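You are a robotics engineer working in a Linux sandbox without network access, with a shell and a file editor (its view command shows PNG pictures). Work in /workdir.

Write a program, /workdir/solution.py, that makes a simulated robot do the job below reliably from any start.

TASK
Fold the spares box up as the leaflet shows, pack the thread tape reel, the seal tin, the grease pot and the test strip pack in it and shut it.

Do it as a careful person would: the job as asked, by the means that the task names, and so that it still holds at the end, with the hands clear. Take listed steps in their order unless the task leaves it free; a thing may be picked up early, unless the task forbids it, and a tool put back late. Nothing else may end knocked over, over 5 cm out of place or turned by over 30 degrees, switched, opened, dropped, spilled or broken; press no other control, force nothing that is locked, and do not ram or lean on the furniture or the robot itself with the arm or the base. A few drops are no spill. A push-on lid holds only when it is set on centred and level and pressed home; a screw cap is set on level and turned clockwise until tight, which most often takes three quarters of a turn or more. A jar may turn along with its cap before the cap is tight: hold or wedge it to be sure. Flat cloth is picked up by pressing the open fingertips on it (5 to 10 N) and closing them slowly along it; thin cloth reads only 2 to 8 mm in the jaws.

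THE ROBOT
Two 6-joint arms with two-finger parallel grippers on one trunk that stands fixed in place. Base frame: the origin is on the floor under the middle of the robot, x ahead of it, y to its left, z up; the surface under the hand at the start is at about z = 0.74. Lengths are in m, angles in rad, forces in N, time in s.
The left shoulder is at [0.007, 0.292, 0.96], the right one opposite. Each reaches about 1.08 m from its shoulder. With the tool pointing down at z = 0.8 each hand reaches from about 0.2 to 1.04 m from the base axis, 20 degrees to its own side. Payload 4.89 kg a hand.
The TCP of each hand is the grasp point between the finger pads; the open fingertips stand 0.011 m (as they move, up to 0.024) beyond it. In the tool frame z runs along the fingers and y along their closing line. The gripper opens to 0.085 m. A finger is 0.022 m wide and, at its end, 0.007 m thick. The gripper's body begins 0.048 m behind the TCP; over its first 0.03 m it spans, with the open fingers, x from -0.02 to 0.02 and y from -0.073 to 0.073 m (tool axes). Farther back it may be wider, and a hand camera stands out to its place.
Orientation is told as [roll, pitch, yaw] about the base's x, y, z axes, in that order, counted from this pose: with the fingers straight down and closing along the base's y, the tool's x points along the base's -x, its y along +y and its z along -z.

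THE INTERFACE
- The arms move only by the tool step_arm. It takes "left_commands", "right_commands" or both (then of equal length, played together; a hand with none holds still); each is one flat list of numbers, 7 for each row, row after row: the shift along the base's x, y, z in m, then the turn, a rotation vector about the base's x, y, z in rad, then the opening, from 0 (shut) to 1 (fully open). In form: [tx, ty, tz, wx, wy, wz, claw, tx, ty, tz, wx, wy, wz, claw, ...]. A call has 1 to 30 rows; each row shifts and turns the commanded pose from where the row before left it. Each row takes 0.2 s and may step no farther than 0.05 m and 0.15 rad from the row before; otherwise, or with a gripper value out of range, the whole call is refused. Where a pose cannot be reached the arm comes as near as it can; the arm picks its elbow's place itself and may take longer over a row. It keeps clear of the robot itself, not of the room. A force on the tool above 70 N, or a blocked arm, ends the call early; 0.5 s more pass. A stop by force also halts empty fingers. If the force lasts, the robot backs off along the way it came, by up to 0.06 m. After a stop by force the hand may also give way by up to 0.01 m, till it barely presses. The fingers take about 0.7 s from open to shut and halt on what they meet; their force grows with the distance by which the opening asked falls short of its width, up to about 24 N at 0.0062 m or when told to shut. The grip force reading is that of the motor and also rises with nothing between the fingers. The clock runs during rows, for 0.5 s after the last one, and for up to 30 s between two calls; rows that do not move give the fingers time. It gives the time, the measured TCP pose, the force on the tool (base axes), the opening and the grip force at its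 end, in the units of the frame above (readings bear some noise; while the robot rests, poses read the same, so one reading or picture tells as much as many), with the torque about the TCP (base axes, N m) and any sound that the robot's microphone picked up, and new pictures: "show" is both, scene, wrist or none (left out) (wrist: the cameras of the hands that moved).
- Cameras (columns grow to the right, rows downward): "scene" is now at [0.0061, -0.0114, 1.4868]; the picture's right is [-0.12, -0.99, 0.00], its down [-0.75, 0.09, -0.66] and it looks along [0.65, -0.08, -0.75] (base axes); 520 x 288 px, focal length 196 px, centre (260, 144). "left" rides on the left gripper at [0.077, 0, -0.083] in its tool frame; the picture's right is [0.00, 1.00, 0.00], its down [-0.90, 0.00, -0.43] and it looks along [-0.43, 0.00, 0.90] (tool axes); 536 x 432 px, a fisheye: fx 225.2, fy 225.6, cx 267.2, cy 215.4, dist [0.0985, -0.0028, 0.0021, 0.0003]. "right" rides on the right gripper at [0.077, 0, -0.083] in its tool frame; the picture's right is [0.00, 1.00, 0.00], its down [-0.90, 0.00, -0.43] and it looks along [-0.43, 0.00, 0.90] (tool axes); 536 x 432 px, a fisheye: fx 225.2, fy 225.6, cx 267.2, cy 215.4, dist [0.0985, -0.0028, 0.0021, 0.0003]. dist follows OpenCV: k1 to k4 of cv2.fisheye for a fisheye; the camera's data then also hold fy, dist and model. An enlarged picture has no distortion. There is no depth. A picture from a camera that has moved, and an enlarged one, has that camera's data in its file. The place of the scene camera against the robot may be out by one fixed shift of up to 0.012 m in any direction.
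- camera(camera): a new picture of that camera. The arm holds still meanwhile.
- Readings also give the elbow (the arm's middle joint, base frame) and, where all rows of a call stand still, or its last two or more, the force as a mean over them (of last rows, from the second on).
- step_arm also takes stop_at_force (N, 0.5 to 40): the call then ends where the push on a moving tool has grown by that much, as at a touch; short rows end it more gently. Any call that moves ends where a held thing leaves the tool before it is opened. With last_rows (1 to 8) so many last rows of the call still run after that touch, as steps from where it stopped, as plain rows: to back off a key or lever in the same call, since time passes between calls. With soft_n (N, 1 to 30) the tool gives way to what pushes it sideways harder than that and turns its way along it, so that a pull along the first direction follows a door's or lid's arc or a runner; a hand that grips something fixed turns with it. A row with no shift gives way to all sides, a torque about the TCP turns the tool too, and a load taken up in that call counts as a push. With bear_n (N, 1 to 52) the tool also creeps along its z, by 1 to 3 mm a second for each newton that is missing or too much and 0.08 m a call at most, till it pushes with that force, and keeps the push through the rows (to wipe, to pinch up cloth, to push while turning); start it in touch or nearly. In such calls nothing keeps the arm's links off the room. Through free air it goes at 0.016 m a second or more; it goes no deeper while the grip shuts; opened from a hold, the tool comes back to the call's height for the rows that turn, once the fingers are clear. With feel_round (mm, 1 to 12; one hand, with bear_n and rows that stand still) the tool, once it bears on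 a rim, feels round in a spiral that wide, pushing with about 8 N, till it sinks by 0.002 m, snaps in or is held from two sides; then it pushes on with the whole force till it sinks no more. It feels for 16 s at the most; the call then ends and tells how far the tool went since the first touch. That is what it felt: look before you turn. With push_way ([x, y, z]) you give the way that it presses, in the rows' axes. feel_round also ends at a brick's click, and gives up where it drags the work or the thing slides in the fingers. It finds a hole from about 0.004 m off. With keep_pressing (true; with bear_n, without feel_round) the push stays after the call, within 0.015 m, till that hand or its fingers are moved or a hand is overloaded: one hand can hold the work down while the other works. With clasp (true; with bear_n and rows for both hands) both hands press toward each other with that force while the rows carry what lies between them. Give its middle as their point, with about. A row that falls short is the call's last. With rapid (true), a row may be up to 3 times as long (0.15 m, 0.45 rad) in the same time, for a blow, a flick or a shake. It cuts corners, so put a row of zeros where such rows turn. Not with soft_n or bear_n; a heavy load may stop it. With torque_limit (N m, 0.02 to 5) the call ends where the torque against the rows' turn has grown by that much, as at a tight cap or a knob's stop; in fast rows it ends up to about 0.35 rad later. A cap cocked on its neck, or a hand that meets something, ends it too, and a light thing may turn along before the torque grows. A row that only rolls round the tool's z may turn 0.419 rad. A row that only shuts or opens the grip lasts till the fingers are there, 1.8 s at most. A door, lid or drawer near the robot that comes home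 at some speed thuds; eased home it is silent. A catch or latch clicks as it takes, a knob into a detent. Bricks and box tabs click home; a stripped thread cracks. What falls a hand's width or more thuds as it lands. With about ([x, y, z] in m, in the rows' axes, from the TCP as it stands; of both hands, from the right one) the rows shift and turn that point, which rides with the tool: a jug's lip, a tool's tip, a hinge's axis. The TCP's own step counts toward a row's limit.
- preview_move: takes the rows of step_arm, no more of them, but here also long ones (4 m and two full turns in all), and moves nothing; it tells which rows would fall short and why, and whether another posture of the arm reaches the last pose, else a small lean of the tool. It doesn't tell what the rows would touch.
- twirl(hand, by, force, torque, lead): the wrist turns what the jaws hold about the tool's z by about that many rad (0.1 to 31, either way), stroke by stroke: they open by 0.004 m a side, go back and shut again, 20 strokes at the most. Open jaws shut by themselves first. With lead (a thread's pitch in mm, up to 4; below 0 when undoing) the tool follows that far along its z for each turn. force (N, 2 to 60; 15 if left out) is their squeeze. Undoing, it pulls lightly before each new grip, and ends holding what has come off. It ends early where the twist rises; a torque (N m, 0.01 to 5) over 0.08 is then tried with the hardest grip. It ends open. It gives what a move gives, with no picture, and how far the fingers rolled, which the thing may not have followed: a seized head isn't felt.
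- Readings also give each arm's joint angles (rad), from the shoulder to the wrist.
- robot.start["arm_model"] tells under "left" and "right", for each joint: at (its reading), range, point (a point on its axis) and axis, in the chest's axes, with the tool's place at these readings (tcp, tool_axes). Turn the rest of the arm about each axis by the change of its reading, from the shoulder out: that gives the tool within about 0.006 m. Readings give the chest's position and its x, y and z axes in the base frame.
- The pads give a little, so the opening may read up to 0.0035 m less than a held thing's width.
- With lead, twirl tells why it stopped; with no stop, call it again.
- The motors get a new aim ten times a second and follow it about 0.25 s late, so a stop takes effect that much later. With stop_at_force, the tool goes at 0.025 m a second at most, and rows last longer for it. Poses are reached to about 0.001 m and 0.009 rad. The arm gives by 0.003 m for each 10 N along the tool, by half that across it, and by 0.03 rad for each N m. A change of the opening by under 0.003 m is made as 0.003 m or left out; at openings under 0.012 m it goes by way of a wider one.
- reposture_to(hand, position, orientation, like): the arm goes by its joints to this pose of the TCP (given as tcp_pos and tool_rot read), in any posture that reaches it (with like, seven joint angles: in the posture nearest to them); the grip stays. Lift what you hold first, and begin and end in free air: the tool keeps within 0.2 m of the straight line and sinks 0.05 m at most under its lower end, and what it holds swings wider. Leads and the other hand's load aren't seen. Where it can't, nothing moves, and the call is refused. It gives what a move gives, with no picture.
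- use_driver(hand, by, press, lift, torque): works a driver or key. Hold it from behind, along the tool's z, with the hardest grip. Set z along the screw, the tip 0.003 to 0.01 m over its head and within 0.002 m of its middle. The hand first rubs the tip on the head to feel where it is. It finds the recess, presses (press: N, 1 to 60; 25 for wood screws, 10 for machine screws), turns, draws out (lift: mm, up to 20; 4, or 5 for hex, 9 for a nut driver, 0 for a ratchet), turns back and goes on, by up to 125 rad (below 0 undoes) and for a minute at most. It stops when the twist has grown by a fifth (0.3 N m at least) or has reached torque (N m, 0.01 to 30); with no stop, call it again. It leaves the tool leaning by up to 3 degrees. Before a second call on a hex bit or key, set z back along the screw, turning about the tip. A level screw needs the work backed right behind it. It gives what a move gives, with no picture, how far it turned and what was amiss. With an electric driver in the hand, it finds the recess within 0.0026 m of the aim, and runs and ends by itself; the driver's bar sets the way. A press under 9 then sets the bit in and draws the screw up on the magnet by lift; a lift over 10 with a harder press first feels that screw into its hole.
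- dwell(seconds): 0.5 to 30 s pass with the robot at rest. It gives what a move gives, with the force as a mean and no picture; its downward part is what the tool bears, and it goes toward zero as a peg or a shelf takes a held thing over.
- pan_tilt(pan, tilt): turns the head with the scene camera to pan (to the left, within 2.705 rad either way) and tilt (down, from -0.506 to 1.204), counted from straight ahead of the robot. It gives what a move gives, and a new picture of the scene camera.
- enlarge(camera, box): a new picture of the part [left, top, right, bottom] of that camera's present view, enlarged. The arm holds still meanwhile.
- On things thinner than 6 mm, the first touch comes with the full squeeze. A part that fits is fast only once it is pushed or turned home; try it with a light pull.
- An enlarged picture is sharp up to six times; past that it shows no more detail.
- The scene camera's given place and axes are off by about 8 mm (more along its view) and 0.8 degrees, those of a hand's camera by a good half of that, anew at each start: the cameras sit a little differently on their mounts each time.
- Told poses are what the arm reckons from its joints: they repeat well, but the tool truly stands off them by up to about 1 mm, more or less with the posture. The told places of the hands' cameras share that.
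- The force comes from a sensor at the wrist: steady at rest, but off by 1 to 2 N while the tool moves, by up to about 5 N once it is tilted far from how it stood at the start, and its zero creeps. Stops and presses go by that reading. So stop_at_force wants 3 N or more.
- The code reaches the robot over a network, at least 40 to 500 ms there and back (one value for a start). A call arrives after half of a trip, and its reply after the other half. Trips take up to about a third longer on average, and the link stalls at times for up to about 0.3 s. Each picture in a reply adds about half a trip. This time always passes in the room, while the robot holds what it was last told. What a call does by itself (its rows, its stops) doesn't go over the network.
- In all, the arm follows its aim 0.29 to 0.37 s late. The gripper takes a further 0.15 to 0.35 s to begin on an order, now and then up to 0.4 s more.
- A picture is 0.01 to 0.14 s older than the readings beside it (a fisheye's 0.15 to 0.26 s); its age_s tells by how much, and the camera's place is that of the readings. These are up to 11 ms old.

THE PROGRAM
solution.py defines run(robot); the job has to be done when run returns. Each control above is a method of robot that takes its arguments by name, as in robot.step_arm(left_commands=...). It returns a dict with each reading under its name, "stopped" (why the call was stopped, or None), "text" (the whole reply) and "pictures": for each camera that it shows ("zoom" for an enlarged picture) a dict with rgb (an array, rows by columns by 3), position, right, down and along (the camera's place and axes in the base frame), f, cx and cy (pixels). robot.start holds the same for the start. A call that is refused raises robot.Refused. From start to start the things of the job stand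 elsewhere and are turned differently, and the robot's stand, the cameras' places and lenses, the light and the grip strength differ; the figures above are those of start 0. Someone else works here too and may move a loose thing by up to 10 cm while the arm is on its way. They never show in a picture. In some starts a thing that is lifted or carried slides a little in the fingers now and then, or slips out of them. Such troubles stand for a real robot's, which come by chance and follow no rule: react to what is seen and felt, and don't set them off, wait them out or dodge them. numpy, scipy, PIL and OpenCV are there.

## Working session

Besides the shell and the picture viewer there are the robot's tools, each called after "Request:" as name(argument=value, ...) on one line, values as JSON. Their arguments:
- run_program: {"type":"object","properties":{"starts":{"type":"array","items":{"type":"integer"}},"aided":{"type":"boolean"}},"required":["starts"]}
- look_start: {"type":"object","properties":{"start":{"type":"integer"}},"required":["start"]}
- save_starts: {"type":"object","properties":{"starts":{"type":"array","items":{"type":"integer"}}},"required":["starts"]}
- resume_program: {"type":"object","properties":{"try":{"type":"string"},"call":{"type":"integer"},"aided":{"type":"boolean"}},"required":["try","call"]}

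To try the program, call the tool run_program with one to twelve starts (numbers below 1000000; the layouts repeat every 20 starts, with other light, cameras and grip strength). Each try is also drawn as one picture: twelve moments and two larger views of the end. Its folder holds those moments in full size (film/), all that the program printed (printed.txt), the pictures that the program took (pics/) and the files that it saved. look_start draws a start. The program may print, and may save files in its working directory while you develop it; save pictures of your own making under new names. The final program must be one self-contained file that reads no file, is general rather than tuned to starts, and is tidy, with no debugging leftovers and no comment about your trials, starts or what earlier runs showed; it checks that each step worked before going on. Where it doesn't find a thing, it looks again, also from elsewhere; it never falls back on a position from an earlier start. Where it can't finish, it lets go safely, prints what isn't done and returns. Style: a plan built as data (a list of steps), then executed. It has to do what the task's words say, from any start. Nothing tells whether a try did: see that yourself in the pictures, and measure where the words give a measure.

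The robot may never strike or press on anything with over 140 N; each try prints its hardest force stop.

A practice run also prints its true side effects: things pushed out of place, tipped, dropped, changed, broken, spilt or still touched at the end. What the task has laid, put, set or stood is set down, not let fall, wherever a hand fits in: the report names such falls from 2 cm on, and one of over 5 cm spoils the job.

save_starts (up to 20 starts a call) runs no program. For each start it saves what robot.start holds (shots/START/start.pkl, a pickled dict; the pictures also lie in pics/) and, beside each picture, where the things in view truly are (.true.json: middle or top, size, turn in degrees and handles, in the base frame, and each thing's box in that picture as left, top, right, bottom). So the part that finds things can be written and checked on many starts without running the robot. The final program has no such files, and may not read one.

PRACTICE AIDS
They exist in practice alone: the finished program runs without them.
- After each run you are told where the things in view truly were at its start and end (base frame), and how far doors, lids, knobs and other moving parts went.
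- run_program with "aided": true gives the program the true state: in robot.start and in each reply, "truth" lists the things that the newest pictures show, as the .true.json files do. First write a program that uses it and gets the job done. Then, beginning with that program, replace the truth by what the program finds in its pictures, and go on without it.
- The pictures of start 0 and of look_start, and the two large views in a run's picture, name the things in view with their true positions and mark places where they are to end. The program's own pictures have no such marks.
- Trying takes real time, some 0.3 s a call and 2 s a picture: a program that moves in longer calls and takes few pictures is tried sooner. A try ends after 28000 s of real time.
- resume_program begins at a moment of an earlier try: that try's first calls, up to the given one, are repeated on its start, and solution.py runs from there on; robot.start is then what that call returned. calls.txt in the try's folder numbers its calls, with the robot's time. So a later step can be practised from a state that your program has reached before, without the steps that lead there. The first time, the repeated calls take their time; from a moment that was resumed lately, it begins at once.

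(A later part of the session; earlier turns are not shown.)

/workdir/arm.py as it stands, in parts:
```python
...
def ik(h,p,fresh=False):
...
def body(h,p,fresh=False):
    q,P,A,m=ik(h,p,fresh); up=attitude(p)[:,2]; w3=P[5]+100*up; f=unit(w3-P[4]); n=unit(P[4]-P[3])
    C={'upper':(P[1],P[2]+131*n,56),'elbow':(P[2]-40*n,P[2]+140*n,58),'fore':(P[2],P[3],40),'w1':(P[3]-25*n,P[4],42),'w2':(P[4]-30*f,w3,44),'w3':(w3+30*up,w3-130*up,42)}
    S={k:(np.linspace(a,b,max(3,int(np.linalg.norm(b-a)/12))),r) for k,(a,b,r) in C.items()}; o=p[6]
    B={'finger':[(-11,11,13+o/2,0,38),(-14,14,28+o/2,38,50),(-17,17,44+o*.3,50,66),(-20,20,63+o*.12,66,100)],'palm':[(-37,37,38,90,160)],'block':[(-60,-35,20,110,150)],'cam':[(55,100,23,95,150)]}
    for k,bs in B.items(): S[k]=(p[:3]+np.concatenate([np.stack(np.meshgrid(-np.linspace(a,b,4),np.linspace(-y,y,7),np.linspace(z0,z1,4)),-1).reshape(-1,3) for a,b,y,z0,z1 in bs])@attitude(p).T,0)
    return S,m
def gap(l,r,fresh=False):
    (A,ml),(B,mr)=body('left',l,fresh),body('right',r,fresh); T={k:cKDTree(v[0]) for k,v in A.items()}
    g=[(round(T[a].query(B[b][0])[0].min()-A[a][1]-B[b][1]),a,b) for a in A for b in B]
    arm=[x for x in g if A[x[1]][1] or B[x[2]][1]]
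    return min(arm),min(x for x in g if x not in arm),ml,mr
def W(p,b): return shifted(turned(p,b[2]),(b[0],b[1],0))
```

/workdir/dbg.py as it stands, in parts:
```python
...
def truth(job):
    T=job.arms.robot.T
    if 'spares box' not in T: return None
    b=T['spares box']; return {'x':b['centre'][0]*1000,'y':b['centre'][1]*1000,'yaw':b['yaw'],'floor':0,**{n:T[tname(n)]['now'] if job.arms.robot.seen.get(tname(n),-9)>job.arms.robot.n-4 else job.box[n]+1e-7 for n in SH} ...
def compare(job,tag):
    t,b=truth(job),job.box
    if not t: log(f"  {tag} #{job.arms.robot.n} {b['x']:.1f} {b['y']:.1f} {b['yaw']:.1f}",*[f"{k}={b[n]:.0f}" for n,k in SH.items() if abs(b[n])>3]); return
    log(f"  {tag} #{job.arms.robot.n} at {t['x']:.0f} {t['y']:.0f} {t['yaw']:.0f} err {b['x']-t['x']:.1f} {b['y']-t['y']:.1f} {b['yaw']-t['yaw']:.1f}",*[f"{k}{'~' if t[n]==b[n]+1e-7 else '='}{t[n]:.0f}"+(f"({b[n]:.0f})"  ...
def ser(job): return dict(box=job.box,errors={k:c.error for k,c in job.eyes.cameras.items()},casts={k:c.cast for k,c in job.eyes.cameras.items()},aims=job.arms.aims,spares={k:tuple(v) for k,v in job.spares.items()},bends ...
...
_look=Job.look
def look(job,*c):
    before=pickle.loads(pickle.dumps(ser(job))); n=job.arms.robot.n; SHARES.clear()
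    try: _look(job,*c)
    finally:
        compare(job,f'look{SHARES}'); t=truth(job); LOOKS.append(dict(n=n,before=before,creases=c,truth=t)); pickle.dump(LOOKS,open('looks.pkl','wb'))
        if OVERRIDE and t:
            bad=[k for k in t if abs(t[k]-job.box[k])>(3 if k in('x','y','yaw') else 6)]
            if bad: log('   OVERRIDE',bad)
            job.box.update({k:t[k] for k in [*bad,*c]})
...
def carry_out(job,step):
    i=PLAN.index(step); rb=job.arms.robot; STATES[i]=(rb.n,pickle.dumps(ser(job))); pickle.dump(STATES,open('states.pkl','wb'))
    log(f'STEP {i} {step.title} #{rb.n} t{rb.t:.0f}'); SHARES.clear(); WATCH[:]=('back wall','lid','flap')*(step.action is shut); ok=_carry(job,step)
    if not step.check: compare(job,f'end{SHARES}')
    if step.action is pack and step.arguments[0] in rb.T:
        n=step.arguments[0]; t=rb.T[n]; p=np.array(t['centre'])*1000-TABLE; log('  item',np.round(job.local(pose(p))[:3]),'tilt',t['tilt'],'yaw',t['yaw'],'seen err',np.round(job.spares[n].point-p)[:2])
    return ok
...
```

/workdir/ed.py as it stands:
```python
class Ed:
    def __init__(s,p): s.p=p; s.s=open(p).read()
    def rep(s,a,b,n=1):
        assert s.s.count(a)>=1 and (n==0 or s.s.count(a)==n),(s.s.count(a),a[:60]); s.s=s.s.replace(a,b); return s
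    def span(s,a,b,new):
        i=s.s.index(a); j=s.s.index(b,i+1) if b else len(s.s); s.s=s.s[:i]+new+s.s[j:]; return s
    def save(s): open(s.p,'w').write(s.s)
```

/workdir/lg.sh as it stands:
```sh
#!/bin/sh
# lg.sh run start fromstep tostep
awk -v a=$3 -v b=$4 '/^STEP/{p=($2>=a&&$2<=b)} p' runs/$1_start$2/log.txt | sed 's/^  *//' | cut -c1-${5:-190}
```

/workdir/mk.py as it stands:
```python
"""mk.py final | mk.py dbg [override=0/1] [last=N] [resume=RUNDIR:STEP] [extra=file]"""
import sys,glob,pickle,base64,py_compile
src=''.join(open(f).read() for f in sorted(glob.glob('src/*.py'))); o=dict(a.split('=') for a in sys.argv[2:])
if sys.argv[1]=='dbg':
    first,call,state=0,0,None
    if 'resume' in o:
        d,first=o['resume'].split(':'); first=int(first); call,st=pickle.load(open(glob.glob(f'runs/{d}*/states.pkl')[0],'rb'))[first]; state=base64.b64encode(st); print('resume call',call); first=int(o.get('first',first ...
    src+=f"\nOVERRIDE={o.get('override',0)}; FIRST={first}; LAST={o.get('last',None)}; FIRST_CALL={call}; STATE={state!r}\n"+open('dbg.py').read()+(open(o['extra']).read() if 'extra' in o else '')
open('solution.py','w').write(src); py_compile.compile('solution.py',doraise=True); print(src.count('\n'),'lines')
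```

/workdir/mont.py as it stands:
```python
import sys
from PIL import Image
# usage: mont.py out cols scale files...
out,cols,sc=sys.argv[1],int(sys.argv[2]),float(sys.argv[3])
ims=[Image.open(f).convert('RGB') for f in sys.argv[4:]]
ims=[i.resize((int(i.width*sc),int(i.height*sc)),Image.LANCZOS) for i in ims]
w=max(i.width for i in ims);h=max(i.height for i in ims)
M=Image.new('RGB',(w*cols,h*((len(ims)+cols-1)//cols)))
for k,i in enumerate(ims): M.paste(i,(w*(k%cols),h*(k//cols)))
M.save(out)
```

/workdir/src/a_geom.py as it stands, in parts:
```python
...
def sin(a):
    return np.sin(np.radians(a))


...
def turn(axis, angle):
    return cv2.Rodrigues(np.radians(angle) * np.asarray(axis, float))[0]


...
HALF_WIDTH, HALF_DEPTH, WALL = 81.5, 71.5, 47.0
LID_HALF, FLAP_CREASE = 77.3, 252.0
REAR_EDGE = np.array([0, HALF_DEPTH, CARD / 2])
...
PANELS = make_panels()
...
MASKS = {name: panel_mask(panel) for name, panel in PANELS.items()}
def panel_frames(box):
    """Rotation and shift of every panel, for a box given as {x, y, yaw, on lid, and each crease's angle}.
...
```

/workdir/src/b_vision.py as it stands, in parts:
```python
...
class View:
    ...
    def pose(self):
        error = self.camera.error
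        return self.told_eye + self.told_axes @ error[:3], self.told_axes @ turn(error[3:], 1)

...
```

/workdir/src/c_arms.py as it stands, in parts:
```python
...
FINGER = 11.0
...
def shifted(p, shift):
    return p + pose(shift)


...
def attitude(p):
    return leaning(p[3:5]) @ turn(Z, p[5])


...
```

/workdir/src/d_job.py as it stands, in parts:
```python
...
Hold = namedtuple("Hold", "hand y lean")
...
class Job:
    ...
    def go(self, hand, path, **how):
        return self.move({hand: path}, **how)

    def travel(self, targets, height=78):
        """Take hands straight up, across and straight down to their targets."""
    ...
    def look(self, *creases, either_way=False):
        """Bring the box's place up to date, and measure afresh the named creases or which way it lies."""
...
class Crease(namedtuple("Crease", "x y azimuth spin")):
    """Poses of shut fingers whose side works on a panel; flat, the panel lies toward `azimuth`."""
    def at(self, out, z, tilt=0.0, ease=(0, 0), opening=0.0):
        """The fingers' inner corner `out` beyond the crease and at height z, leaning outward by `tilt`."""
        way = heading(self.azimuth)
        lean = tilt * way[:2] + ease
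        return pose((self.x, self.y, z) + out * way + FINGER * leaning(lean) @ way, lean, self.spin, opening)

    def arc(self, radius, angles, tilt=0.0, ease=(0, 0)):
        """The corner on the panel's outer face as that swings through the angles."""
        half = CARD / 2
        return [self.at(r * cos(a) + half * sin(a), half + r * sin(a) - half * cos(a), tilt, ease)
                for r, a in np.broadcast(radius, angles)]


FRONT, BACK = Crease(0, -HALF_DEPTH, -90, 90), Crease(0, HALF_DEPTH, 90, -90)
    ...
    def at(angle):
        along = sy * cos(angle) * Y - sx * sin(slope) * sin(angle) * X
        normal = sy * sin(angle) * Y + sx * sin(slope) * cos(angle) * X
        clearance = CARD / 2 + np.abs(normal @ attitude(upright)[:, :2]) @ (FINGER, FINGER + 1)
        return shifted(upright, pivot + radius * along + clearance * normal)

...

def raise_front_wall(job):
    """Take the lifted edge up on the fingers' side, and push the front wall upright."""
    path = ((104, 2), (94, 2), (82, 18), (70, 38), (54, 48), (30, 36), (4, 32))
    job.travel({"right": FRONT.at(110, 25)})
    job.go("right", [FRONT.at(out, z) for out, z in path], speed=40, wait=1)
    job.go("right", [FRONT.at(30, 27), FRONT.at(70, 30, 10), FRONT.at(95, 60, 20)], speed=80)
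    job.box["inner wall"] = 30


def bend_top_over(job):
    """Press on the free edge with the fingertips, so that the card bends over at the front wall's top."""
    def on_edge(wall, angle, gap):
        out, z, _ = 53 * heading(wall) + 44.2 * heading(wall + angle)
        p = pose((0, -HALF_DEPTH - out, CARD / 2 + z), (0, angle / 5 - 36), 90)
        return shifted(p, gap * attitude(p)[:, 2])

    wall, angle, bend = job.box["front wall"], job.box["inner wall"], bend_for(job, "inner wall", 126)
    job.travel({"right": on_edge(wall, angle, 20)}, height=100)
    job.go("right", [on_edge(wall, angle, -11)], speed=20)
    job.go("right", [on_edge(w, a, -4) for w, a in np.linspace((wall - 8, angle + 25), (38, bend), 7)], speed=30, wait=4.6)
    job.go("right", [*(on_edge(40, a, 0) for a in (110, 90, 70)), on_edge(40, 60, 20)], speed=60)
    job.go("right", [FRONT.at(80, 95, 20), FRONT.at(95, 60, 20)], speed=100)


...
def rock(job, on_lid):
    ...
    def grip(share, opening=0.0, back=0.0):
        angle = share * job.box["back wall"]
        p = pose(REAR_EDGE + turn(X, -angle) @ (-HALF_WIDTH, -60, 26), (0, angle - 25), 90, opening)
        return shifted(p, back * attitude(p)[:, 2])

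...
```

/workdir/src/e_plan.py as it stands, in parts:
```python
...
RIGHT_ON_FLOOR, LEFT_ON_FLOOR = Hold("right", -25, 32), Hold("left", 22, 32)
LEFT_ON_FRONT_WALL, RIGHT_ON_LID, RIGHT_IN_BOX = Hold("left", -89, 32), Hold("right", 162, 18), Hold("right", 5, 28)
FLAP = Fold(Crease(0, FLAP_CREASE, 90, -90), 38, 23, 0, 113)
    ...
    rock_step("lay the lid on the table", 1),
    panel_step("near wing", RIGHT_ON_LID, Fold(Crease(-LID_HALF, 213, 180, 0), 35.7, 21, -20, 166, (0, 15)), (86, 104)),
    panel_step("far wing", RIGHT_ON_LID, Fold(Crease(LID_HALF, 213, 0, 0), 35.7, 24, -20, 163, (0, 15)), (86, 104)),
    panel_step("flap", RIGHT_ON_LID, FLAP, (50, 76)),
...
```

```bash
cd /workdir && cat > t13.py <<'E'
exec(open('arm.py').read())
BS=[(510,125,5),(510,-30,-5),(700,125,5),(700,-30,-5),(700,125,-5)]
def tipped(tau,wing=95):
    b=dict.fromkeys(("x","y","yaw",*PANELS),90.); b.update(x=0,y=0,yaw=0,lid=0,flap=28); b['back wall']=tau; b['near wing']=b['far wing']=wing; b['on lid']=1
    P=[]
    for n,(R,s) in panel_frames(b).items():
        if n in('lid','back wall'): continue
        r,c=np.nonzero(MASKS[n][::3,::3]); P.append(np.c_[3*c-320,3*r-320,0*r+1.45]@R.T+s)
    return cKDTree(np.concatenate(P))
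for y,l in ((-60,25),(-60,35),(-80,35),(-80,41),(-100,35)):
    o=[]
    for ang,back in ((0,0),(43,0),(43,70)):
        p=pose(REAR_EDGE+turn(X,-ang)@(-HALF_WIDTH,y,26),(0,ang-l),90,0); p=shifted(p,back*attitude(p)[:,2]); 
        if back: p[2]=160
        o.append([round(float(ik('right',W(p,b),True)[3][0]),2) for b in BS[::2]])
    print(y,l,o)
TT={t:tipped(t) for t in (41,46)}
for hy,hl,wy,ease in ((151,28,202,6),(162,18,213,15),(162,18,213,22),(156,20,213,18),(156,22,213,14),(151,22,213,12),(151,20,213,14),(145,20,213,12),(145,18,213,14),(151,18,213,16)):
    H=pose((-4,hy,8),(0,-hl),90); o=[]
    for sx,az in ((-1,180),(1,0)):
        c=Crease(sx*LID_HALF,wy,az,0); ps=c.arc(26,(120,166),ease=(0,ease))+[c.at(35,80,ease=(0,ease)),c._replace(y=193).at(19,22,2),c.at(21,16)]
        G=[gap(W(p,b),W(H,b),True) for p in ps for b in BS]; o.append([(min(g[0][0] for g in G[i*5:i*5+5]),min(g[1][0] for g in G[i*5:i*5+5])) for i in range(5)])
    G=[gap(W(pose((x,wy-10,80),(0,ease/2)),b),W(H,b),True) for x in (-40,0,40) for b in BS]
    S=body('right',H)[0]; P=np.concatenate([S[k][0] for k in ('finger','palm','block','cam')])
    print(hy,hl,wy,ease,np.array(o,int).tolist(),'cross',min(g[0][0] for g in G),min(g[1][0] for g in G),'box',[round(T.query(P)[0].min()) for T in TT.values()])
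E
python3 t13.py | sed 's/, /,/g'
```

```text
-60 25 [[0.93,1.14,1.13],[1.17,0.71,0.5],[1.06,0.41,-1.0]]
-60 35 [[0.85,1.12,1.12],[1.25,0.91,0.79],[1.27,0.74,0.59]]
-80 35 [[0.81,1.14,1.14],[1.29,0.95,0.85],[1.3,0.8,0.68]]
-80 41 [[0.78,1.12,1.12],[1.31,1.05,0.97],[1.37,0.94,0.86]]
-100 35 [[0.77,1.16,1.16],[1.29,0.99,0.9],[1.29,0.86,0.75]]
151 28 202 6 [[[39,16],[33,7],[76,64],[55,23],[58,23]],[[45,18],[38,11],[74,54],[43,18],[51,27]]] cross 8 2 box [3,2]
162 18 213 15 [[[35,15],[30,6],[71,60],[29,9],[44,23]],[[41,17],[35,11],[65,44],[10,3],[30,5]]] cross -8 1 box [22,16]
162 18 213 22 [[[42,18],[40,14],[77,61],[29,9],[44,23]],[[47,25],[44,17],[76,55],[10,3],[30,5]]] cross -3 1 box [22,16]
156 20 213 18 [[[46,20],[42,17],[79,67],[37,16],[52,23]],[[51,26],[47,20],[80,59],[21,5],[40,15]]] cross 4 3 box [16,12]
156 22 213 14 [[[44,18],[40,15],[78,67],[41,20],[55,23]],[[49,25],[44,18],[78,58],[25,6],[44,20]]] cross 6 2 box [14,8]
151 22 213 12 [[[46,20],[41,18],[79,69],[45,23],[58,24]],[[51,26],[46,20],[80,59],[30,8],[49,25]]] cross 9 2 box [11,5]
151 20 213 14 [[[45,19],[41,17],[78,68],[41,21],[55,23]],[[50,26],[45,19],[78,57],[25,7],[45,20]]] cross 6 2 box [12,9]
145 20 213 12 [[[47,22],[43,20],[79,70],[46,23],[58,25]],[[52,28],[47,22],[81,60],[31,9],[51,26]]] cross 10 3 box [8,5]
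145 18 213 14 [[[47,21],[43,19],[79,69],[43,23],[57,24]],[[52,27],[47,21],[79,58],[27,8],[46,22]]] cross 6 3 box [7,4]
151 18 213 16 [[[44,19],[41,16],[77,68],[38,18],[53,23]],[[49,26],[45,19],[77,56],[21,5],[41,16]]] cross 2 3 box [12,8]
```

```bash
cd /workdir && cat > /tmp/edit2.py <<'E'
from ed import Ed
Ed('src/d_job.py').rep('(-HALF_WIDTH, -60, 26), (0, angle - 25)','(-HALF_WIDTH, -75, 26), (0, angle - 35)').save()
Ed('src/e_plan.py').rep('Hold("right", 162, 18)','Hold("right", 151, 22)').rep('21, -20, 166, (0, 15)','21, -16, 166, (0, 12)').rep('24, -20, 163, (0, 15)','24, -16, 163, (0, 12)').save()
e=Ed('dbg.py')
e.rep('def look(job,*c):','def look(job,*c,**kw):').rep('try: _look(job,*c)','try: _look(job,*c,**kw)')
e.rep("WATCH[:]=('back wall','lid','flap')*(step.action is shut)","WATCH[:]=('back wall','lid','flap')*(step.action in(shut,raise_back_wall,rock))+('front wall','wall top','inner wall')*(step.action in(raise_front_wall,bend_top_over))")
e.rep("b=T['spares box']; return {'x':b['centre'][0]*1000,'y':b['centre'][1]*1000,","b=T['spares box']; d=panel_frames({**job.box,'x':0,'y':0})['floor'][1]; return {'x':b['centre'][0]*1000-d[0],'y':b['centre'][1]*1000-d[1],")
e.rep("""at {t['x']:.0f} {t['y']:.0f} {t['yaw']:.0f} err""","""at {t['x']:.0f} {t['y']:.0f} {t['yaw']:.0f} tilt {job.arms.robot.T['spares box'].get('tilt')}/{b['on lid']} err""")
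e.save()
E
PYTHONPATH=. python3 /tmp/edit2.py && python3 mk.py dbg last=20
```

```text
1296 lines
```

Request:
run_program(starts=[405,409], aided=true)

```text
start 405: the program ran to its end; ended at 319 s after 233 calls; force stops 0; side effects: none; picture: runs/056_start405/film.png
truly, at the start (base frame, m): spares box middle [0.708, -0.026, 0.741], turned -81.0 degrees; thread tape reel middle [0.746, -0.47, 0.752], turned 5.0 degrees; spares box inside top [0.709, -0.026, 0.743], turned -81.0 degrees; seal tin middle [0.841, -0.462, 0.753], turned 5.0 degrees; grease pot middle [0.737, -0.371, 0.753], turned 5.0 degrees; test strip pack middle [0.831, -0.357, 0.752], turned 5.0 degrees; spares box left front ear middle [0.595, 0.062, 0.741], turned to -0.0 degrees (shut 90.0, open 0.0); spares box left side middle [0.691, 0.077, 0.741], turned to -0.0 degrees (shut 90.0, open 0.0); spares box front wall middle [0.614, -0.042, 0.741], turned to -0.0 degrees (shut 90.0, open 0.0); spares box wall top middle [0.587, -0.046, 0.741], turned to -0.0 degrees (shut 90.0, open 0.0); spares box inner wall middle [0.561, -0.05, 0.741], turned to 0.0 degrees (shut 90.0, open 0.0); spares box left back ear middle [0.784, 0.092, 0.741], turned to 0.0 degrees (shut 90.0, open 0.0); spares box back wall middle [0.802, -0.011, 0.741], turned to -0.0 degrees (shut 90.0, open 0.0); spares box right front ear middle [0.628, -0.146, 0.741], turned to -0.0 degrees (shut 90.0, open 0.0); spares box right side middle [0.724, -0.13, 0.741], turned to -0.0 degrees (shut 90.0, open 0.0); spares box right back ear middle [0.818, -0.115, 0.741], turned to 0.0 degrees (shut 90.0, open 0.0)
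truly, at the end (base frame, m): spares box middle [0.679, -0.006, 0.742], turned 2.0 degrees; thread tape reel middle [0.746, -0.47, 0.752], turned 5.0 degrees; spares box inside top [0.679, -0.004, 0.743], turned 2.0 degrees; seal tin middle [0.841, -0.462, 0.753], turned 5.0 degrees; grease pot middle [0.737, -0.371, 0.753], turned 5.0 degrees; test strip pack middle [0.831, -0.357, 0.752], turned 5.0 degrees; spares box inner wall middle [0.683, -0.135, 0.765], turned to 78.6 degrees (shut 90.0, open 0.0); spares box wall top middle [0.683, -0.128, 0.742], turned to 1.4 degrees (shut 90.0, open 0.0); spares box front wall middle [0.682, -0.101, 0.742], turned to 0.0 degrees (shut 90.0, open 0.0); spares box left front ear middle [0.625, -0.079, 0.77], turned to 83.0 degrees (shut 90.0, open 0.0); spares box right front ear middle [0.738, -0.078, 0.769], turned to 78.4 degrees (shut 90.0, open 0.0); spares box lid flap middle [0.671, 0.265, 0.742], turned to 0.4 degrees (shut 90.0, open 0.0); spares box lid middle [0.674, 0.179, 0.741], turned to -0.0 degrees (shut 90.0, open 0.0); spares box left lid wing middle [0.579, 0.18, 0.742], turned to 0.6 degrees (shut 90.0, open 0.0); spares box right lid wing middle [0.768, 0.185, 0.742], turned to 0.2 degrees (shut 90.0, open 0.0); spares box left side middle [0.594, -0.008, 0.765], turned to 80.3 degrees (shut 90.0, open 0.0)
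truly, parts that move: spares box left front ear turns from 90 (shut) to 0 (open) degrees: -0 at the start, -23.1 to 145.6 on the way, 83 at the end; spares box left side turns from 90 (shut) to 0 (open) degrees: -0 at the start, -0 to 144.4 on the way, 80.3 at the end; spares box front wall turns from 90 (shut) to 0 (open) degrees: -0 at the start, -0.1 to 0.5 on the way, 0 at the end; spares box wall top turns from 90 (shut) to 0 (open) degrees: -0 at the start, -0.2 to 13.6 on the way, 1.4 at the end; spares box inner wall turns from 90 (shut) to 0 (open) degrees: 0 at the start, 0 to 134.9 on the way, 78.6 at the end; spares box left back ear turns from 90 (shut) to 0 (open) degrees: 0 at the start, -23.1 to 163.8 on the way, 93.4 at the end; spares box back wall turns from 90 (shut) to 0 (open) degrees: -0 at the start, -0.1 to -0 on the way, 0 at the end; spares box right front ear turns from 90 (shut) to 0 (open) degrees: -0 at the start, -24.1 to 137.8 on the way, 78.4 at the end
raise the front wall: the front wall stands at 3 degrees
raise the front wall: the front wall stands at 3 degrees
raise the front wall: the front wall stands at 3 degrees
raise the front wall: the front wall stands at 3 degrees
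FAILED raise the front wall

start 409: the program ran to its end; ended at 377 s after 219 calls; force stops 0; side effects: none; picture: runs/056_start409/film.png
truly, at the start (base frame, m): spares box middle [0.627, 0.001, 0.741], turned 0.0 degrees; thread tape reel middle [0.667, -0.489, 0.752], turned 63.0 degrees; spares box inside top [0.627, 0.002, 0.743], turned 0.0 degrees; seal tin middle [0.709, -0.404, 0.753], turned 63.0 degrees; grease pot middle [0.577, -0.445, 0.753], turned 63.0 degrees; test strip pack middle [0.615, -0.357, 0.752], turned 63.0 degrees; spares box left side middle [0.522, 0.001, 0.741], turned to -0.0 degrees (shut 90.0, open 0.0); spares box left back ear middle [0.523, 0.096, 0.741], turned to 0.0 degrees (shut 90.0, open 0.0); spares box back wall middle [0.628, 0.096, 0.741], turned to -0.0 degrees (shut 90.0, open 0.0); spares box left front ear middle [0.522, -0.096, 0.741], turned to -0.0 degrees (shut 90.0, open 0.0); spares box front wall middle [0.627, -0.095, 0.741], turned to -0.0 degrees (shut 90.0, open 0.0); spares box wall top middle [0.627, -0.121, 0.741], turned to -0.0 degrees (shut 90.0, open 0.0); spares box inner wall middle [0.626, -0.148, 0.741], turned to 0.0 degrees (shut 90.0, open 0.0); spares box right side middle [0.732, 0.0, 0.741], turned to -0.0 degrees (shut 90.0, open 0.0); spares box left lid wing middle [0.533, 0.189, 0.741], turned to 0.0 degrees (shut 90.0, open 0.0); spares box lid middle [0.628, 0.186, 0.741], turned to 0.0 degrees (shut 90.0, open 0.0)
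truly, at the end (base frame, m): spares box middle [0.619, 0.006, 0.742], turned 0.0 degrees; thread tape reel middle [0.667, -0.489, 0.752], turned 63.0 degrees; spares box inside top [0.619, 0.008, 0.743], turned 0.0 degrees; seal tin middle [0.709, -0.404, 0.753], turned 63.0 degrees; grease pot middle [0.577, -0.445, 0.753], turned 63.0 degrees; test strip pack middle [0.615, -0.357, 0.752], turned 63.0 degrees; spares box inner wall middle [0.62, -0.123, 0.765], turned to 78.5 degrees (shut 90.0, open 0.0); spares box wall top middle [0.62, -0.116, 0.742], turned to 1.4 degrees (shut 90.0, open 0.0); spares box front wall middle [0.62, -0.089, 0.742], turned to 0.0 degrees (shut 90.0, open 0.0); spares box left front ear middle [0.564, -0.066, 0.769], turned to 82.0 degrees (shut 90.0, open 0.0); spares box right front ear middle [0.677, -0.067, 0.769], turned to 79.6 degrees (shut 90.0, open 0.0); spares box lid flap middle [0.617, 0.277, 0.741], turned to 0.0 degrees (shut 90.0, open 0.0); spares box lid middle [0.618, 0.192, 0.741], turned to -0.0 degrees (shut 90.0, open 0.0); spares box left lid wing middle [0.523, 0.194, 0.742], turned to 0.0 degrees (shut 90.0, open 0.0); spares box right lid wing middle [0.712, 0.195, 0.742], turned to 0.0 degrees (shut 90.0, open 0.0); spares box left side middle [0.534, 0.006, 0.765], turned to 82.0 degrees (shut 90.0, open 0.0)
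truly, parts that move: spares box left side turns from 90 (shut) to 0 (open) degrees: -0 at the start, -0 to 144.4 on the way, 82 at the end; spares box left back ear turns from 90 (shut) to 0 (open) degrees: 0 at the start, -22.9 to 162.5 on the way, 93.5 at the end; spares box back wall turns from 90 (shut) to 0 (open) degrees: -0 at the start, -0.1 to -0 on the way, -0 at the end; spares box left front ear turns from 90 (shut) to 0 (open) degrees: -0 at the start, -23 to 143.3 on the way, 82 at the end; spares box front wall turns from 90 (shut) to 0 (open) degrees: -0 at the start, -0 to 0.5 on the way, 0 at the end; spares box wall top turns from 90 (shut) to 0 (open) degrees: -0 at the start, -0.1 to 12.1 on the way, 1.4 at the end; spares box inner wall turns from 90 (shut) to 0 (open) degrees: 0 at the start, 0 to 134.6 on the way, 78.5 at the end; spares box right side turns from 90 (shut) to 0 (open) degrees: -0 at the start, -0 to 143.1 on the way, 81.3 at the end
raise the front wall: the front wall stands at 0 degrees
raise the front wall: the front wall stands at 3 degrees
raise the front wall: the front wall stands at 3 degrees
raise the front wall: the front wall stands at 3 degrees
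FAILED raise the front wall
```

```bash
cd /workdir; ./lg.sh 056 409 9 10 | head -30; ./lg.sh 056 405 10 10 | head -12; cat e_front.py | head -40
```

```text
STEP 9 lift the edge of the inner wall #97 t174
look[0.78, 0.79] #101 at 621 1 1 tilt 0/0 err -0.7 -0.5 0.0
#103 L[-2.6,-87.2,7.9] F[1,1,31] o0.0
#104 L[-2.6,-87.2,7.9] F[1,1,44] o0.0
look[0.68, 0.69] #107 at 621 1 1 tilt 0/0 err -0.5 -0.6 0.1
#110 R[-1.0,-187.8,-0.4] F[-1,-1,4] o0.0
#111 R[-1.0,-180.7,-0.3] F[0,-21,2] o0.0
#112 R[-1.0,-180.3,-0.4] F[0,-25,2] o0.0
#113 R[-0.8,-179.6,1.7] F[0,-23,0] o0.0
#114 R[-0.5,-165.0,34.2] F[-1,-15,9] o0.0
look[0.59, 0.71] #119 at 621 2 1 tilt 0/0 err -0.6 -0.3 0.2 IW=14
STEP 10 raise the front wall #119 t207
#120 box-1,0 FW=0 WT=-0 IW=14
look[0.79, 0.81] #123 at 619 2 1 tilt 0/0 err -0.8 -0.2 0.0
#124 box1,0 FW=0 WT=-0 IW=14
#125 L[-2.3,24.0,7.6] F[0,0,34] o0.0 box1,0 FW=0 WT=-0 IW=14
#126 L[-2.4,24.0,7.6] F[0,1,45] o0.0 box1,0 FW=0 WT=-0 IW=14
look[0.65, 0.67] #129 at 619 2 1 tilt 0/0 err -0.2 -0.2 0.1
#130 box0,0 FW=0 WT=-0 IW=14
#131 box0,0 FW=-0 WT=8 IW=132
#132 box0,0 FW=0 WT=1 IW=72
look[0.48, 0.54] #135 at 619 2 1 tilt 0/0 err -0.2 -0.1 0.1 IW=72(30)
#136 box0,0 FW=0 WT=1 IW=72
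#137 box0,0 FW=0 WT=1 IW=72
#138 box0,0 FW=0 IW=72
#139 box0,2 FW=0 IW=72
#140 box0,2 WT=1 IW=72
#141 box0,2 FW=0 WT=1 IW=72
look[0.59, 0.69] #144 at 619 4 1 tilt 0/0 err -0.9 -0.8 -0.1 IW=72(30)
#145 box1,1 FW=0 WT=1 IW=72
STEP 10 raise the front wall #133 t189
#134 box-2,1 FW=0 WT=0 IW=14
look[0.73, 0.75] #137 at 682 -9 2 tilt 0/0 err -0.0 -1.1 0.2
#138 box0,1 FW=0 WT=0 IW=14
#139 L[-2.8,22.9,8.4] F[0,0,34] o0.0 box0,1 FW=0 WT=0 IW=14
#140 L[-2.7,22.9,8.3] F[0,1,44] o0.0 box0,1 FW=0 WT=0 IW=14
look[0.64, 0.67] #143 at 682 -9 2 tilt 0/0 err 0.3 -1.1 0.2
#144 box-0,1 FW=0 WT=0 IW=14
#145 R[-2.5,-88.2,32.6] F[0,-1,1] o0.0 box-0,1 FW=-0 WT=8 IW=133
#146 box-0,1 FW=0 WT=1 IW=72
look[0.47, 0.57] #149 at 682 -9 2 tilt 0/0 err -0.7 -0.8 -0.1 IW=72(31)
#150 box1,1 FW=0 WT=1 IW=72
def run(robot):
    x=X(robot); x.frame(0.629,0.001,0); h='right'; go=lambda p,**k:x.go(right=p,**k); H=(h,)
    at,r,z0,edge=pry(x,h,(0,-120),-90,49.5,0,push=10,top=49)
    go([at(r*c(49)+12,r*s(49)+6),at(62,25),at(58,z0+2,12)],v=80); x.st('rel',None,H)
    at,e=mk_at((0,-71.5),-90,0)
    go([at(91,3,12)]*2+[at(89*c(a),1.5+89*s(a)-5,12) for a in (12,20,30)],v=50); x.st('30','z',H)
    if x.things['spares box front wall']['now']<5: return
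    go([at(89*c(a),1.5+89*s(a)-5,12) for a in (40,50,60)],v=50); x.st('60',None,H)
    go([at(82*c(a),1.5+82*s(a),12) for a in (70,80,90,97)],v=60); x.st('90','z',H)
    if x.things['spares box front wall']['now']<50: return
    go([at(30,78,12),at(70,60,12),jaw(85,62,60)],v=100,hold=4); x.st('rel',None,H)
    go([jaw(60,66,60),jaw(35,78,60),jaw(8,84,60),jaw(-10,80,60)],v=60); x.st('push','z',H)
    for q in ((-24,68,60),(-32,51,60),(-32,38,60),(-32,36,46),(-31,34,32),(-30,26,31),(-20,18,21),(-14,16,15),(-8.5,15,10)):
        go([jaw(*q)],v=40,hold=2); x.st(str(q),'z' if q[1] in(51,34,18,15) else None,H); print('      ',x.r['right_opening'],x.r['right_grip_force'])
    go([jaw(-16,15,25)],hold=3); go([jaw(-16,80,25)]); x.st('end','z',H)
```

```bash
cd /workdir && cat > /tmp/edit3.py <<'E'
from ed import Ed
Ed('src/d_job.py').span('def raise_front_wall','def bend_top_over','''def raise_front_wall(job):
    """Take the lifted edge up on the fingers' side, then get under the front wall and push it upright."""
    lift = ((104, 2, 0), (94, 2, 0), (82, 21, 10), (65, 43, 25), (54, 56, 35), (40, 66, 35), (26, 72, 35))
    job.travel({"right": FRONT.at(110, 25)})
    job.go("right", [FRONT.at(*stance) for stance in lift], speed=40, wait=1)
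    job.go("right", [FRONT.at(54, 54, 35), FRONT.at(75, 35, 35), FRONT.at(110, 25, 35)], speed=80)
    job.box.update({"front wall": 30, "inner wall": 25})
    job.look("front wall")
    tilt = np.clip(1.5 * job.box["front wall"], 0, 35)
    job.go("right", [FRONT.at(out, 2 * FINGER * sin(tilt) - 0.6, tilt) for out in (104, 47)], speed=40, wait=0.2)
    job.go("right", FRONT.arc(47, np.linspace(job.box["front wall"] + 10, 45, 4), tilt), speed=30)
    job.go("right", [FRONT.at(20, 32, tilt), FRONT.at(2, 32, tilt)], speed=40, wait=1)
    job.go("right", [FRONT.at(30, 27, tilt), FRONT.at(70, 30, 20), FRONT.at(95, 60, 20)], speed=80)
    job.box.update({"front wall": 45, "inner wall": 45})
    job.look("inner wall")


''').save()
E
PYTHONPATH=. python3 /tmp/edit3.py && python3 mk.py dbg last=20 resume=056_start409:10
```

```text
resume call 119
1304 lines
```

Request:
resume_program(try="056_start409", call=119, aided=true)

```text
start 409: the program ran to its end; ended at 532 s after 179 calls; force stops 0; side effects: none; picture: runs/057_start409/film.png
truly, at the start (base frame, m): spares box middle [0.627, 0.001, 0.741], turned 0.0 degrees; thread tape reel middle [0.667, -0.489, 0.752], turned 63.0 degrees; spares box inside top [0.627, 0.002, 0.743], turned 0.0 degrees; seal tin middle [0.709, -0.404, 0.753], turned 63.0 degrees; grease pot middle [0.577, -0.445, 0.753], turned 63.0 degrees; test strip pack middle [0.615, -0.357, 0.752], turned 63.0 degrees; spares box left side middle [0.522, 0.001, 0.741], turned to -0.0 degrees (shut 90.0, open 0.0); spares box left back ear middle [0.523, 0.096, 0.741], turned to 0.0 degrees (shut 90.0, open 0.0); spares box back wall middle [0.628, 0.096, 0.741], turned to -0.0 degrees (shut 90.0, open 0.0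); spares box left front ear middle [0.522, -0.096, 0.741], turned to -0.0 degrees (shut 90.0, open 0.0); spares box front wall middle [0.627, -0.095, 0.741], turned to -0.0 degrees (shut 90.0, open 0.0); spares box wall top middle [0.627, -0.121, 0.741], turned to -0.0 degrees (shut 90.0, open 0.0); spares box inner wall middle [0.626, -0.148, 0.741], turned to 0.0 degrees (shut 90.0, open 0.0); spares box right side middle [0.732, 0.0, 0.741], turned to -0.0 degrees (shut 90.0, open 0.0); spares box left lid wing middle [0.533, 0.189, 0.741], turned to 0.0 degrees (shut 90.0, open 0.0); spares box lid middle [0.628, 0.186, 0.741], turned to 0.0 degrees (shut 90.0, open 0.0)
truly, at the end (base frame, m): spares box middle [0.613, 0.001, 0.741], turned 1.0 degrees; thread tape reel middle [0.667, -0.489, 0.752], turned 63.0 degrees; spares box inside top [0.613, 0.003, 0.743], turned 1.0 degrees; seal tin middle [0.709, -0.404, 0.753], turned 63.0 degrees; grease pot middle [0.577, -0.445, 0.753], turned 63.0 degrees; test strip pack middle [0.615, -0.357, 0.752], turned 63.0 degrees; spares box lid flap middle [0.608, 0.21, 0.87], turned to 65.8 degrees (shut 90.0, open 0.0); spares box wall top middle [0.615, -0.067, 0.788], turned to 93.3 degrees (shut 90.0, open 0.0); spares box front wall middle [0.615, -0.071, 0.765], turned to 89.4 degrees (shut 90.0, open 0.0); spares box inner wall middle [0.615, -0.064, 0.765], turned to 85.8 degrees (shut 90.0, open 0.0); spares box lid middle [0.61, 0.164, 0.809], turned to 5.4 degrees (shut 90.0, open 0.0); spares box left lid wing middle [0.535, 0.153, 0.825], turned to 97.5 degrees (shut 90.0, open 0.0); spares box right lid wing middle [0.685, 0.156, 0.825], turned to 96.4 degrees (shut 90.0, open 0.0); spares box right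 side middle [0.695, 0.003, 0.765], turned to 89.7 degrees (shut 90.0, open 0.0); spares box left side middle [0.532, -0.001, 0.765], turned to 90.0 degrees (shut 90.0, open 0.0); goods tray middle [0.627, -0.413, 0.745], turned 63.0 degrees
truly, parts that move: spares box left side turns from 90 (shut) to 0 (open) degrees: -0 at the start, -0 to 144.4 on the way, 90 at the end; spares box left back ear turns from 90 (shut) to 0 (open) degrees: 0 at the start, -22.9 to 162.5 on the way, 92.7 at the end; spares box back wall turns from 90 (shut) to 0 (open) degrees: -0 at the start, -0.8 to 85.3 on the way, 33.6 at the end; spares box left front ear turns from 90 (shut) to 0 (open) degrees: -0 at the start, -23 to 143.3 on the way, 89.6 at the end; spares box front wall turns from 90 (shut) to 0 (open) degrees: -0 at the start, -0 to 90.6 on the way, 89.4 at the end; spares box wall top turns from 90 (shut) to 0 (open) degrees: -0 at the start, -0.1 to 95 on the way, 93.3 at the end; spares box inner wall turns from 90 (shut) to 0 (open) degrees: 0 at the start, 0 to 124.1 on the way, 85.8 at the end; spares box right side turns from 90 (shut) to 0 (open) degrees: -0 at the start, -0 to 143.1 on the way, 89.7 at the end
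stand the box on its floor again: the box does not look as it should
done 530
```

```bash
cd /workdir; ./lg.sh 057 409 10 19 | tail -n +9
```

```text
#132 R[-0.8,-106.5,66.5] F[0,-3,1] o0.0 box0,0 FW=58 WT=10 IW=28
#133 box0,0 FW=28 WT=1 IW=16
look[0.56, 0.65] #136 at 619 2 1 tilt 0/0 err 0.0 -0.5 0.2 FW=28
#137 box0,0 FW=32 WT=1 IW=16
#138 R[0.4,-114.5,27.3] F[-2,-2,-2] o0.0 box0,0 FW=46 WT=2 IW=16
#139 R[0.7,-82.7,27.0] F[-1,-5,1] o0.0 box0,0 FW=87 WT=1 IW=16
#140 box0,0 FW=44 WT=1 IW=16
look[0.52, 0.62] #143 at 619 2 1 tilt 0/0 err -0.2 -0.3 0.1 FW=44
look[0.58, 0.62] #146 at 619 2 1 tilt 0/0 err -0.3 -0.4 0.1
STEP 11 bend the wall top over #146 t243
#147 box0,0 FW=44 WT=1 IW=16
#148 R[0.2,-126.9,71.3] F[-3,-5,5] o0.0 box0,0 FW=27 WT=12 IW=39
#150 box0,0 FW=34 WT=10 IW=124
#151 box0,0 FW=38 WT=2 IW=71
#152 box0,0 FW=38 WT=2 IW=71
look[0.37, 0.62] #155 at 619 2 1 tilt 0/0 err -0.5 -0.4 0.0 LS=84 RS=83 FW=38 IW=71
STEP 12 roll the inner wall down and lock its tabs #155 t265
#158 R[-29.9,-56.3,33.4] F[-6,-6,34] o32.0g12
#159 R[-29.4,-58.6,21.7] F[-4,-6,24] o29.6g14
| 160 stopped in row 3 (right hand): the held thing left the tool; the commanded pose is now the measured one
#161 R[-29.6,-61.6,12.7] F[3,2,0] o21.6g4
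#162 R[-30.1,-64.1,13.7] F[3,2,-5] o16.3g4
#163 R[-31.0,-67.7,13.9] F[3,4,-10] o10.4g8
#164 R[-31.0,-67.9,14.2] F[-1,1,-2] o9.9g6
| 167 heard: click, click
#167 L[55.7,-69.9,52.5] F[-11,4,38] o0.0
look[0.61, 0.65] #174 at 620 1 1 tilt 0/0 err 0.4 -0.3 0.0 LS=90 RS=90 LFE=90 RFE=90 FW=89 WT=93(89) IW=86
STEP 13 lift the edge of the flap #174 t311
look[0.66, 0.68] #178 at 620 1 1 tilt 0/0 err 0.5 -0.0 0.0 LFE~87 RFE~87 IW~89
#180 R[-3.3,151.1,6.1] F[-2,-4,27] o0.0
#181 R[-3.3,151.2,6.0] F[-1,-4,44] o0.0
look[0.61, 0.64] #184 at 620 1 1 tilt 0/0 err 0.3 -0.1 0.0 WT~89 IW=86
#187 L[0.6,308.9,-0.3] F[-2,-2,8] o0.0
#188 L[0.5,301.6,-0.2] F[-4,22,7] o0.0
#189 L[0.5,301.6,-0.2] F[-3,22,7] o0.0
#190 L[0.6,301.2,0.2] F[0,23,0] o0.0
#191 L[0.9,289.6,27.9] F[-2,13,9] o0.0
look[0.59, 0.62] #196 at 620 1 1 tilt 0/0 err 0.2 -0.7 -0.2 FL=21
STEP 14 raise the back wall #196 t345
#197 box-2,1 BW=-0 LID=0 FL=21
look[0.61, 0.63] #200 at 618 1 1 tilt 0/0 err 0.2 -0.8 0.2 WT=93
#201 box-0,1 BW=-0 LID=0 FL=21
#202 R[-3.3,5.1,7.2] F[-3,-3,33] o0.0 box-0,1 BW=0 LID=-0 FL=21
#203 R[-3.4,5.1,7.2] F[-2,-4,46] o0.0 box-0,1 BW=0 LID=-0 FL=21
look[0.53, 0.56] #206 at 618 1 1 tilt 0/0 err 0.3 -0.9 0.1
#207 box-0,1 BW=0 LID=-0 FL=21
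#208 box-0,1 BW=20 LID=14 FL=30
#209 box-0,1 BW=85 LID=16
#210 box-0,1 BW=39 LID=8 FL=24
look[0.38, 0.42] #213 at 618 1 1 tilt 0/0 err 0.4 -0.7 0.2 BW=39 LID=8(0) FL=24(19)
STEP 15 lay the lid on the table #213 t375
#214 box-2,-0 BW=39 LID=8 FL=24
#215 box-2,-0 LID=8 FL=24
#216 box-2,-0 BW=39 LID=8 FL=24
look[0.34, 0.38] #219 at 616 0 1 tilt 0/0 err 0.1 0.8 -0.3 LID=8(0)
#220 box-0,-1 BW=39 LID=8 FL=24
#221 box-0,-1 BW=39 FL=24
#222 R[-83.0,-3.0,27.3] F[-1,-1,0] o2.9 box-1,-1 BW=39 FL=24
#223 R[-83.1,26.8,67.2] F[1,-1,0] o2.9 box-2,13 BW=36 FL=24
#224 box-2,13 BW=36 FL=24
#225 box-2,13 BW=36 FL=24
look[0.07, 0.09, 0.4, 0.44] #228 at 614 1 1 tilt 36/1 err -0.3 -0.6 0.3 LID~0
STEP 16 fold the near wing #228 t401
look[0.36, 0.39] #232 at 614 1 1 tilt 36/1 err -0.2 -0.9 0.1 IW~89 LID=8(0)
#234 R[-3.7,151.8,6.2] F[1,-2,26] o0.0
#235 R[-3.7,151.8,6.1] F[2,-4,43] o0.0
look[0.38, 0.45] #238 at 614 3 1 tilt 41/1 err 0.9 -2.7 0.7 WT~89 IW=86 LID=5(0)
#241 L[-132.2,196.6,-0.5] F[-4,2,11] o0.0
#242 L[-126.3,196.3,-0.4] F[-24,0,11] o0.0
#243 L[-126.3,196.4,-0.4] F[-24,0,11] o0.0
#244 L[-126.1,196.4,-0.3] F[-23,-1,3] o0.0
#245 L[-112.2,196.8,25.0] F[-10,0,4] o0.0
look[0.32, 0.46] #250 at 614 2 1 tilt 41/1 err 1.0 -1.9 0.6 LW=23
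#252 L[-63.9,212.4,8.7] F[-2,-2,3] o0.0
look[0.41, 0.48] #256 at 614 1 1 tilt 41/1 err 0.3 -1.5 0.4 FW~87 LW=98
STEP 17 fold the far wing #256 t449
#259 L[131.6,197.3,-0.4] F[-2,0,6] o0.0
#260 L[125.8,198.3,-0.3] F[24,1,3] o0.0
#261 L[125.7,198.3,-0.3] F[24,1,3] o0.0
#262 L[125.2,198.9,0.9] F[23,1,0] o0.0
#263 L[115.2,198.9,25.8] F[14,4,7] o0.0
look[0.53, 0.56] #268 at 614 2 2 tilt 40/1 err 0.6 -2.2 0.0 RW=19
#270 L[64.6,214.0,9.9] F[3,-1,2] o0.0
look[0.52, 0.54] #274 at 614 2 2 tilt 40/1 err 0.7 -2.5 -0.0 RW=96
STEP 18 fold the flap #274 t485
#277 L[-0.8,254.1,26.1] F[-1,3,0] o0.0
look[0.42, 0.42] #281 at 614 2 2 tilt 40/1 err 0.9 -1.6 -0.0 FL=66
STEP 19 stand the box on its floor again #281 t503
#282 box-1,0 BW=34 LID=5 FL=66
#283 box-1,0 BW=34 LID=5 FL=66
#284 box-1,0 BW=34 LID=5 FL=66
look[0.1, 0.13, 0.12, 0.06, 0.08, 0.09, 0.14, 0.15] #289 at 614 -15 1 tilt 0/1 err 0.9 15.4 1.0 FW=89
#290 box-1,0 BW=34 LID=5 FL=66
#291 box-1,0 BW=34 LID=5 FL=66
#292 box-1,0 LID=5 FL=66
#293 box-1,0 LID=5 FL=66
#294 box-1,0 LID=5 FL=66
#295 box-1,0 LID=5 FL=66
look[0.39, 0.53, 0.04, 0.07] #298 at 613 1 1 tilt 0/0 err -0.5 1.3 0.7 IW=86(95) BW~38
```

```bash
cd /workdir && ls runs/057_start409/film; head -3 runs/057_start409/calls.txt; python3 - <<'E'
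import glob
f=sorted(glob.glob('runs/057_start409/pics/*.png')); print([x.split('/')[-1][:-4] for x in f[-36:]])
E
```

```text
00_0s.png
01_24s.png
02_57s.png
03_82s.png
04_118s.png
05_150s.png
06_181s.png
07_222s.png
08_278s.png
09_346s.png
10_428s.png
11_532s.png
1 0.2 s camera
2 0.7 s enlarge
3 1.4 s enlarge
['249_right', '254_zoom', '255_left', '256_right', '263_zoom', '264_left', '265_right', '267_zoom', '268_left', '270_right', '274_zoom', '275_left', '276_right', '287_zoom', '288_left', '289_right', '293_zoom', '294_left', '295_right', '306_zoom', '307_left', '308_right', '313_zoom', '314_left', '315_right', '320_zoom', '321_left', '322_right', '327_zoom', '328_left', '329_right', '330_zoom', '331_zoom', '338_zoom', '339_left', '340_right']
```

```bash
cd /workdir && P=runs/057_start409/pics; python3 mont.py /tmp/a.png 3 1.0 $P/267_zoom.png $P/274_zoom.png $P/320_zoom.png $P/270_right.png $P/276_right.png $P/327_zoom.png
```

```text
(no output)
```

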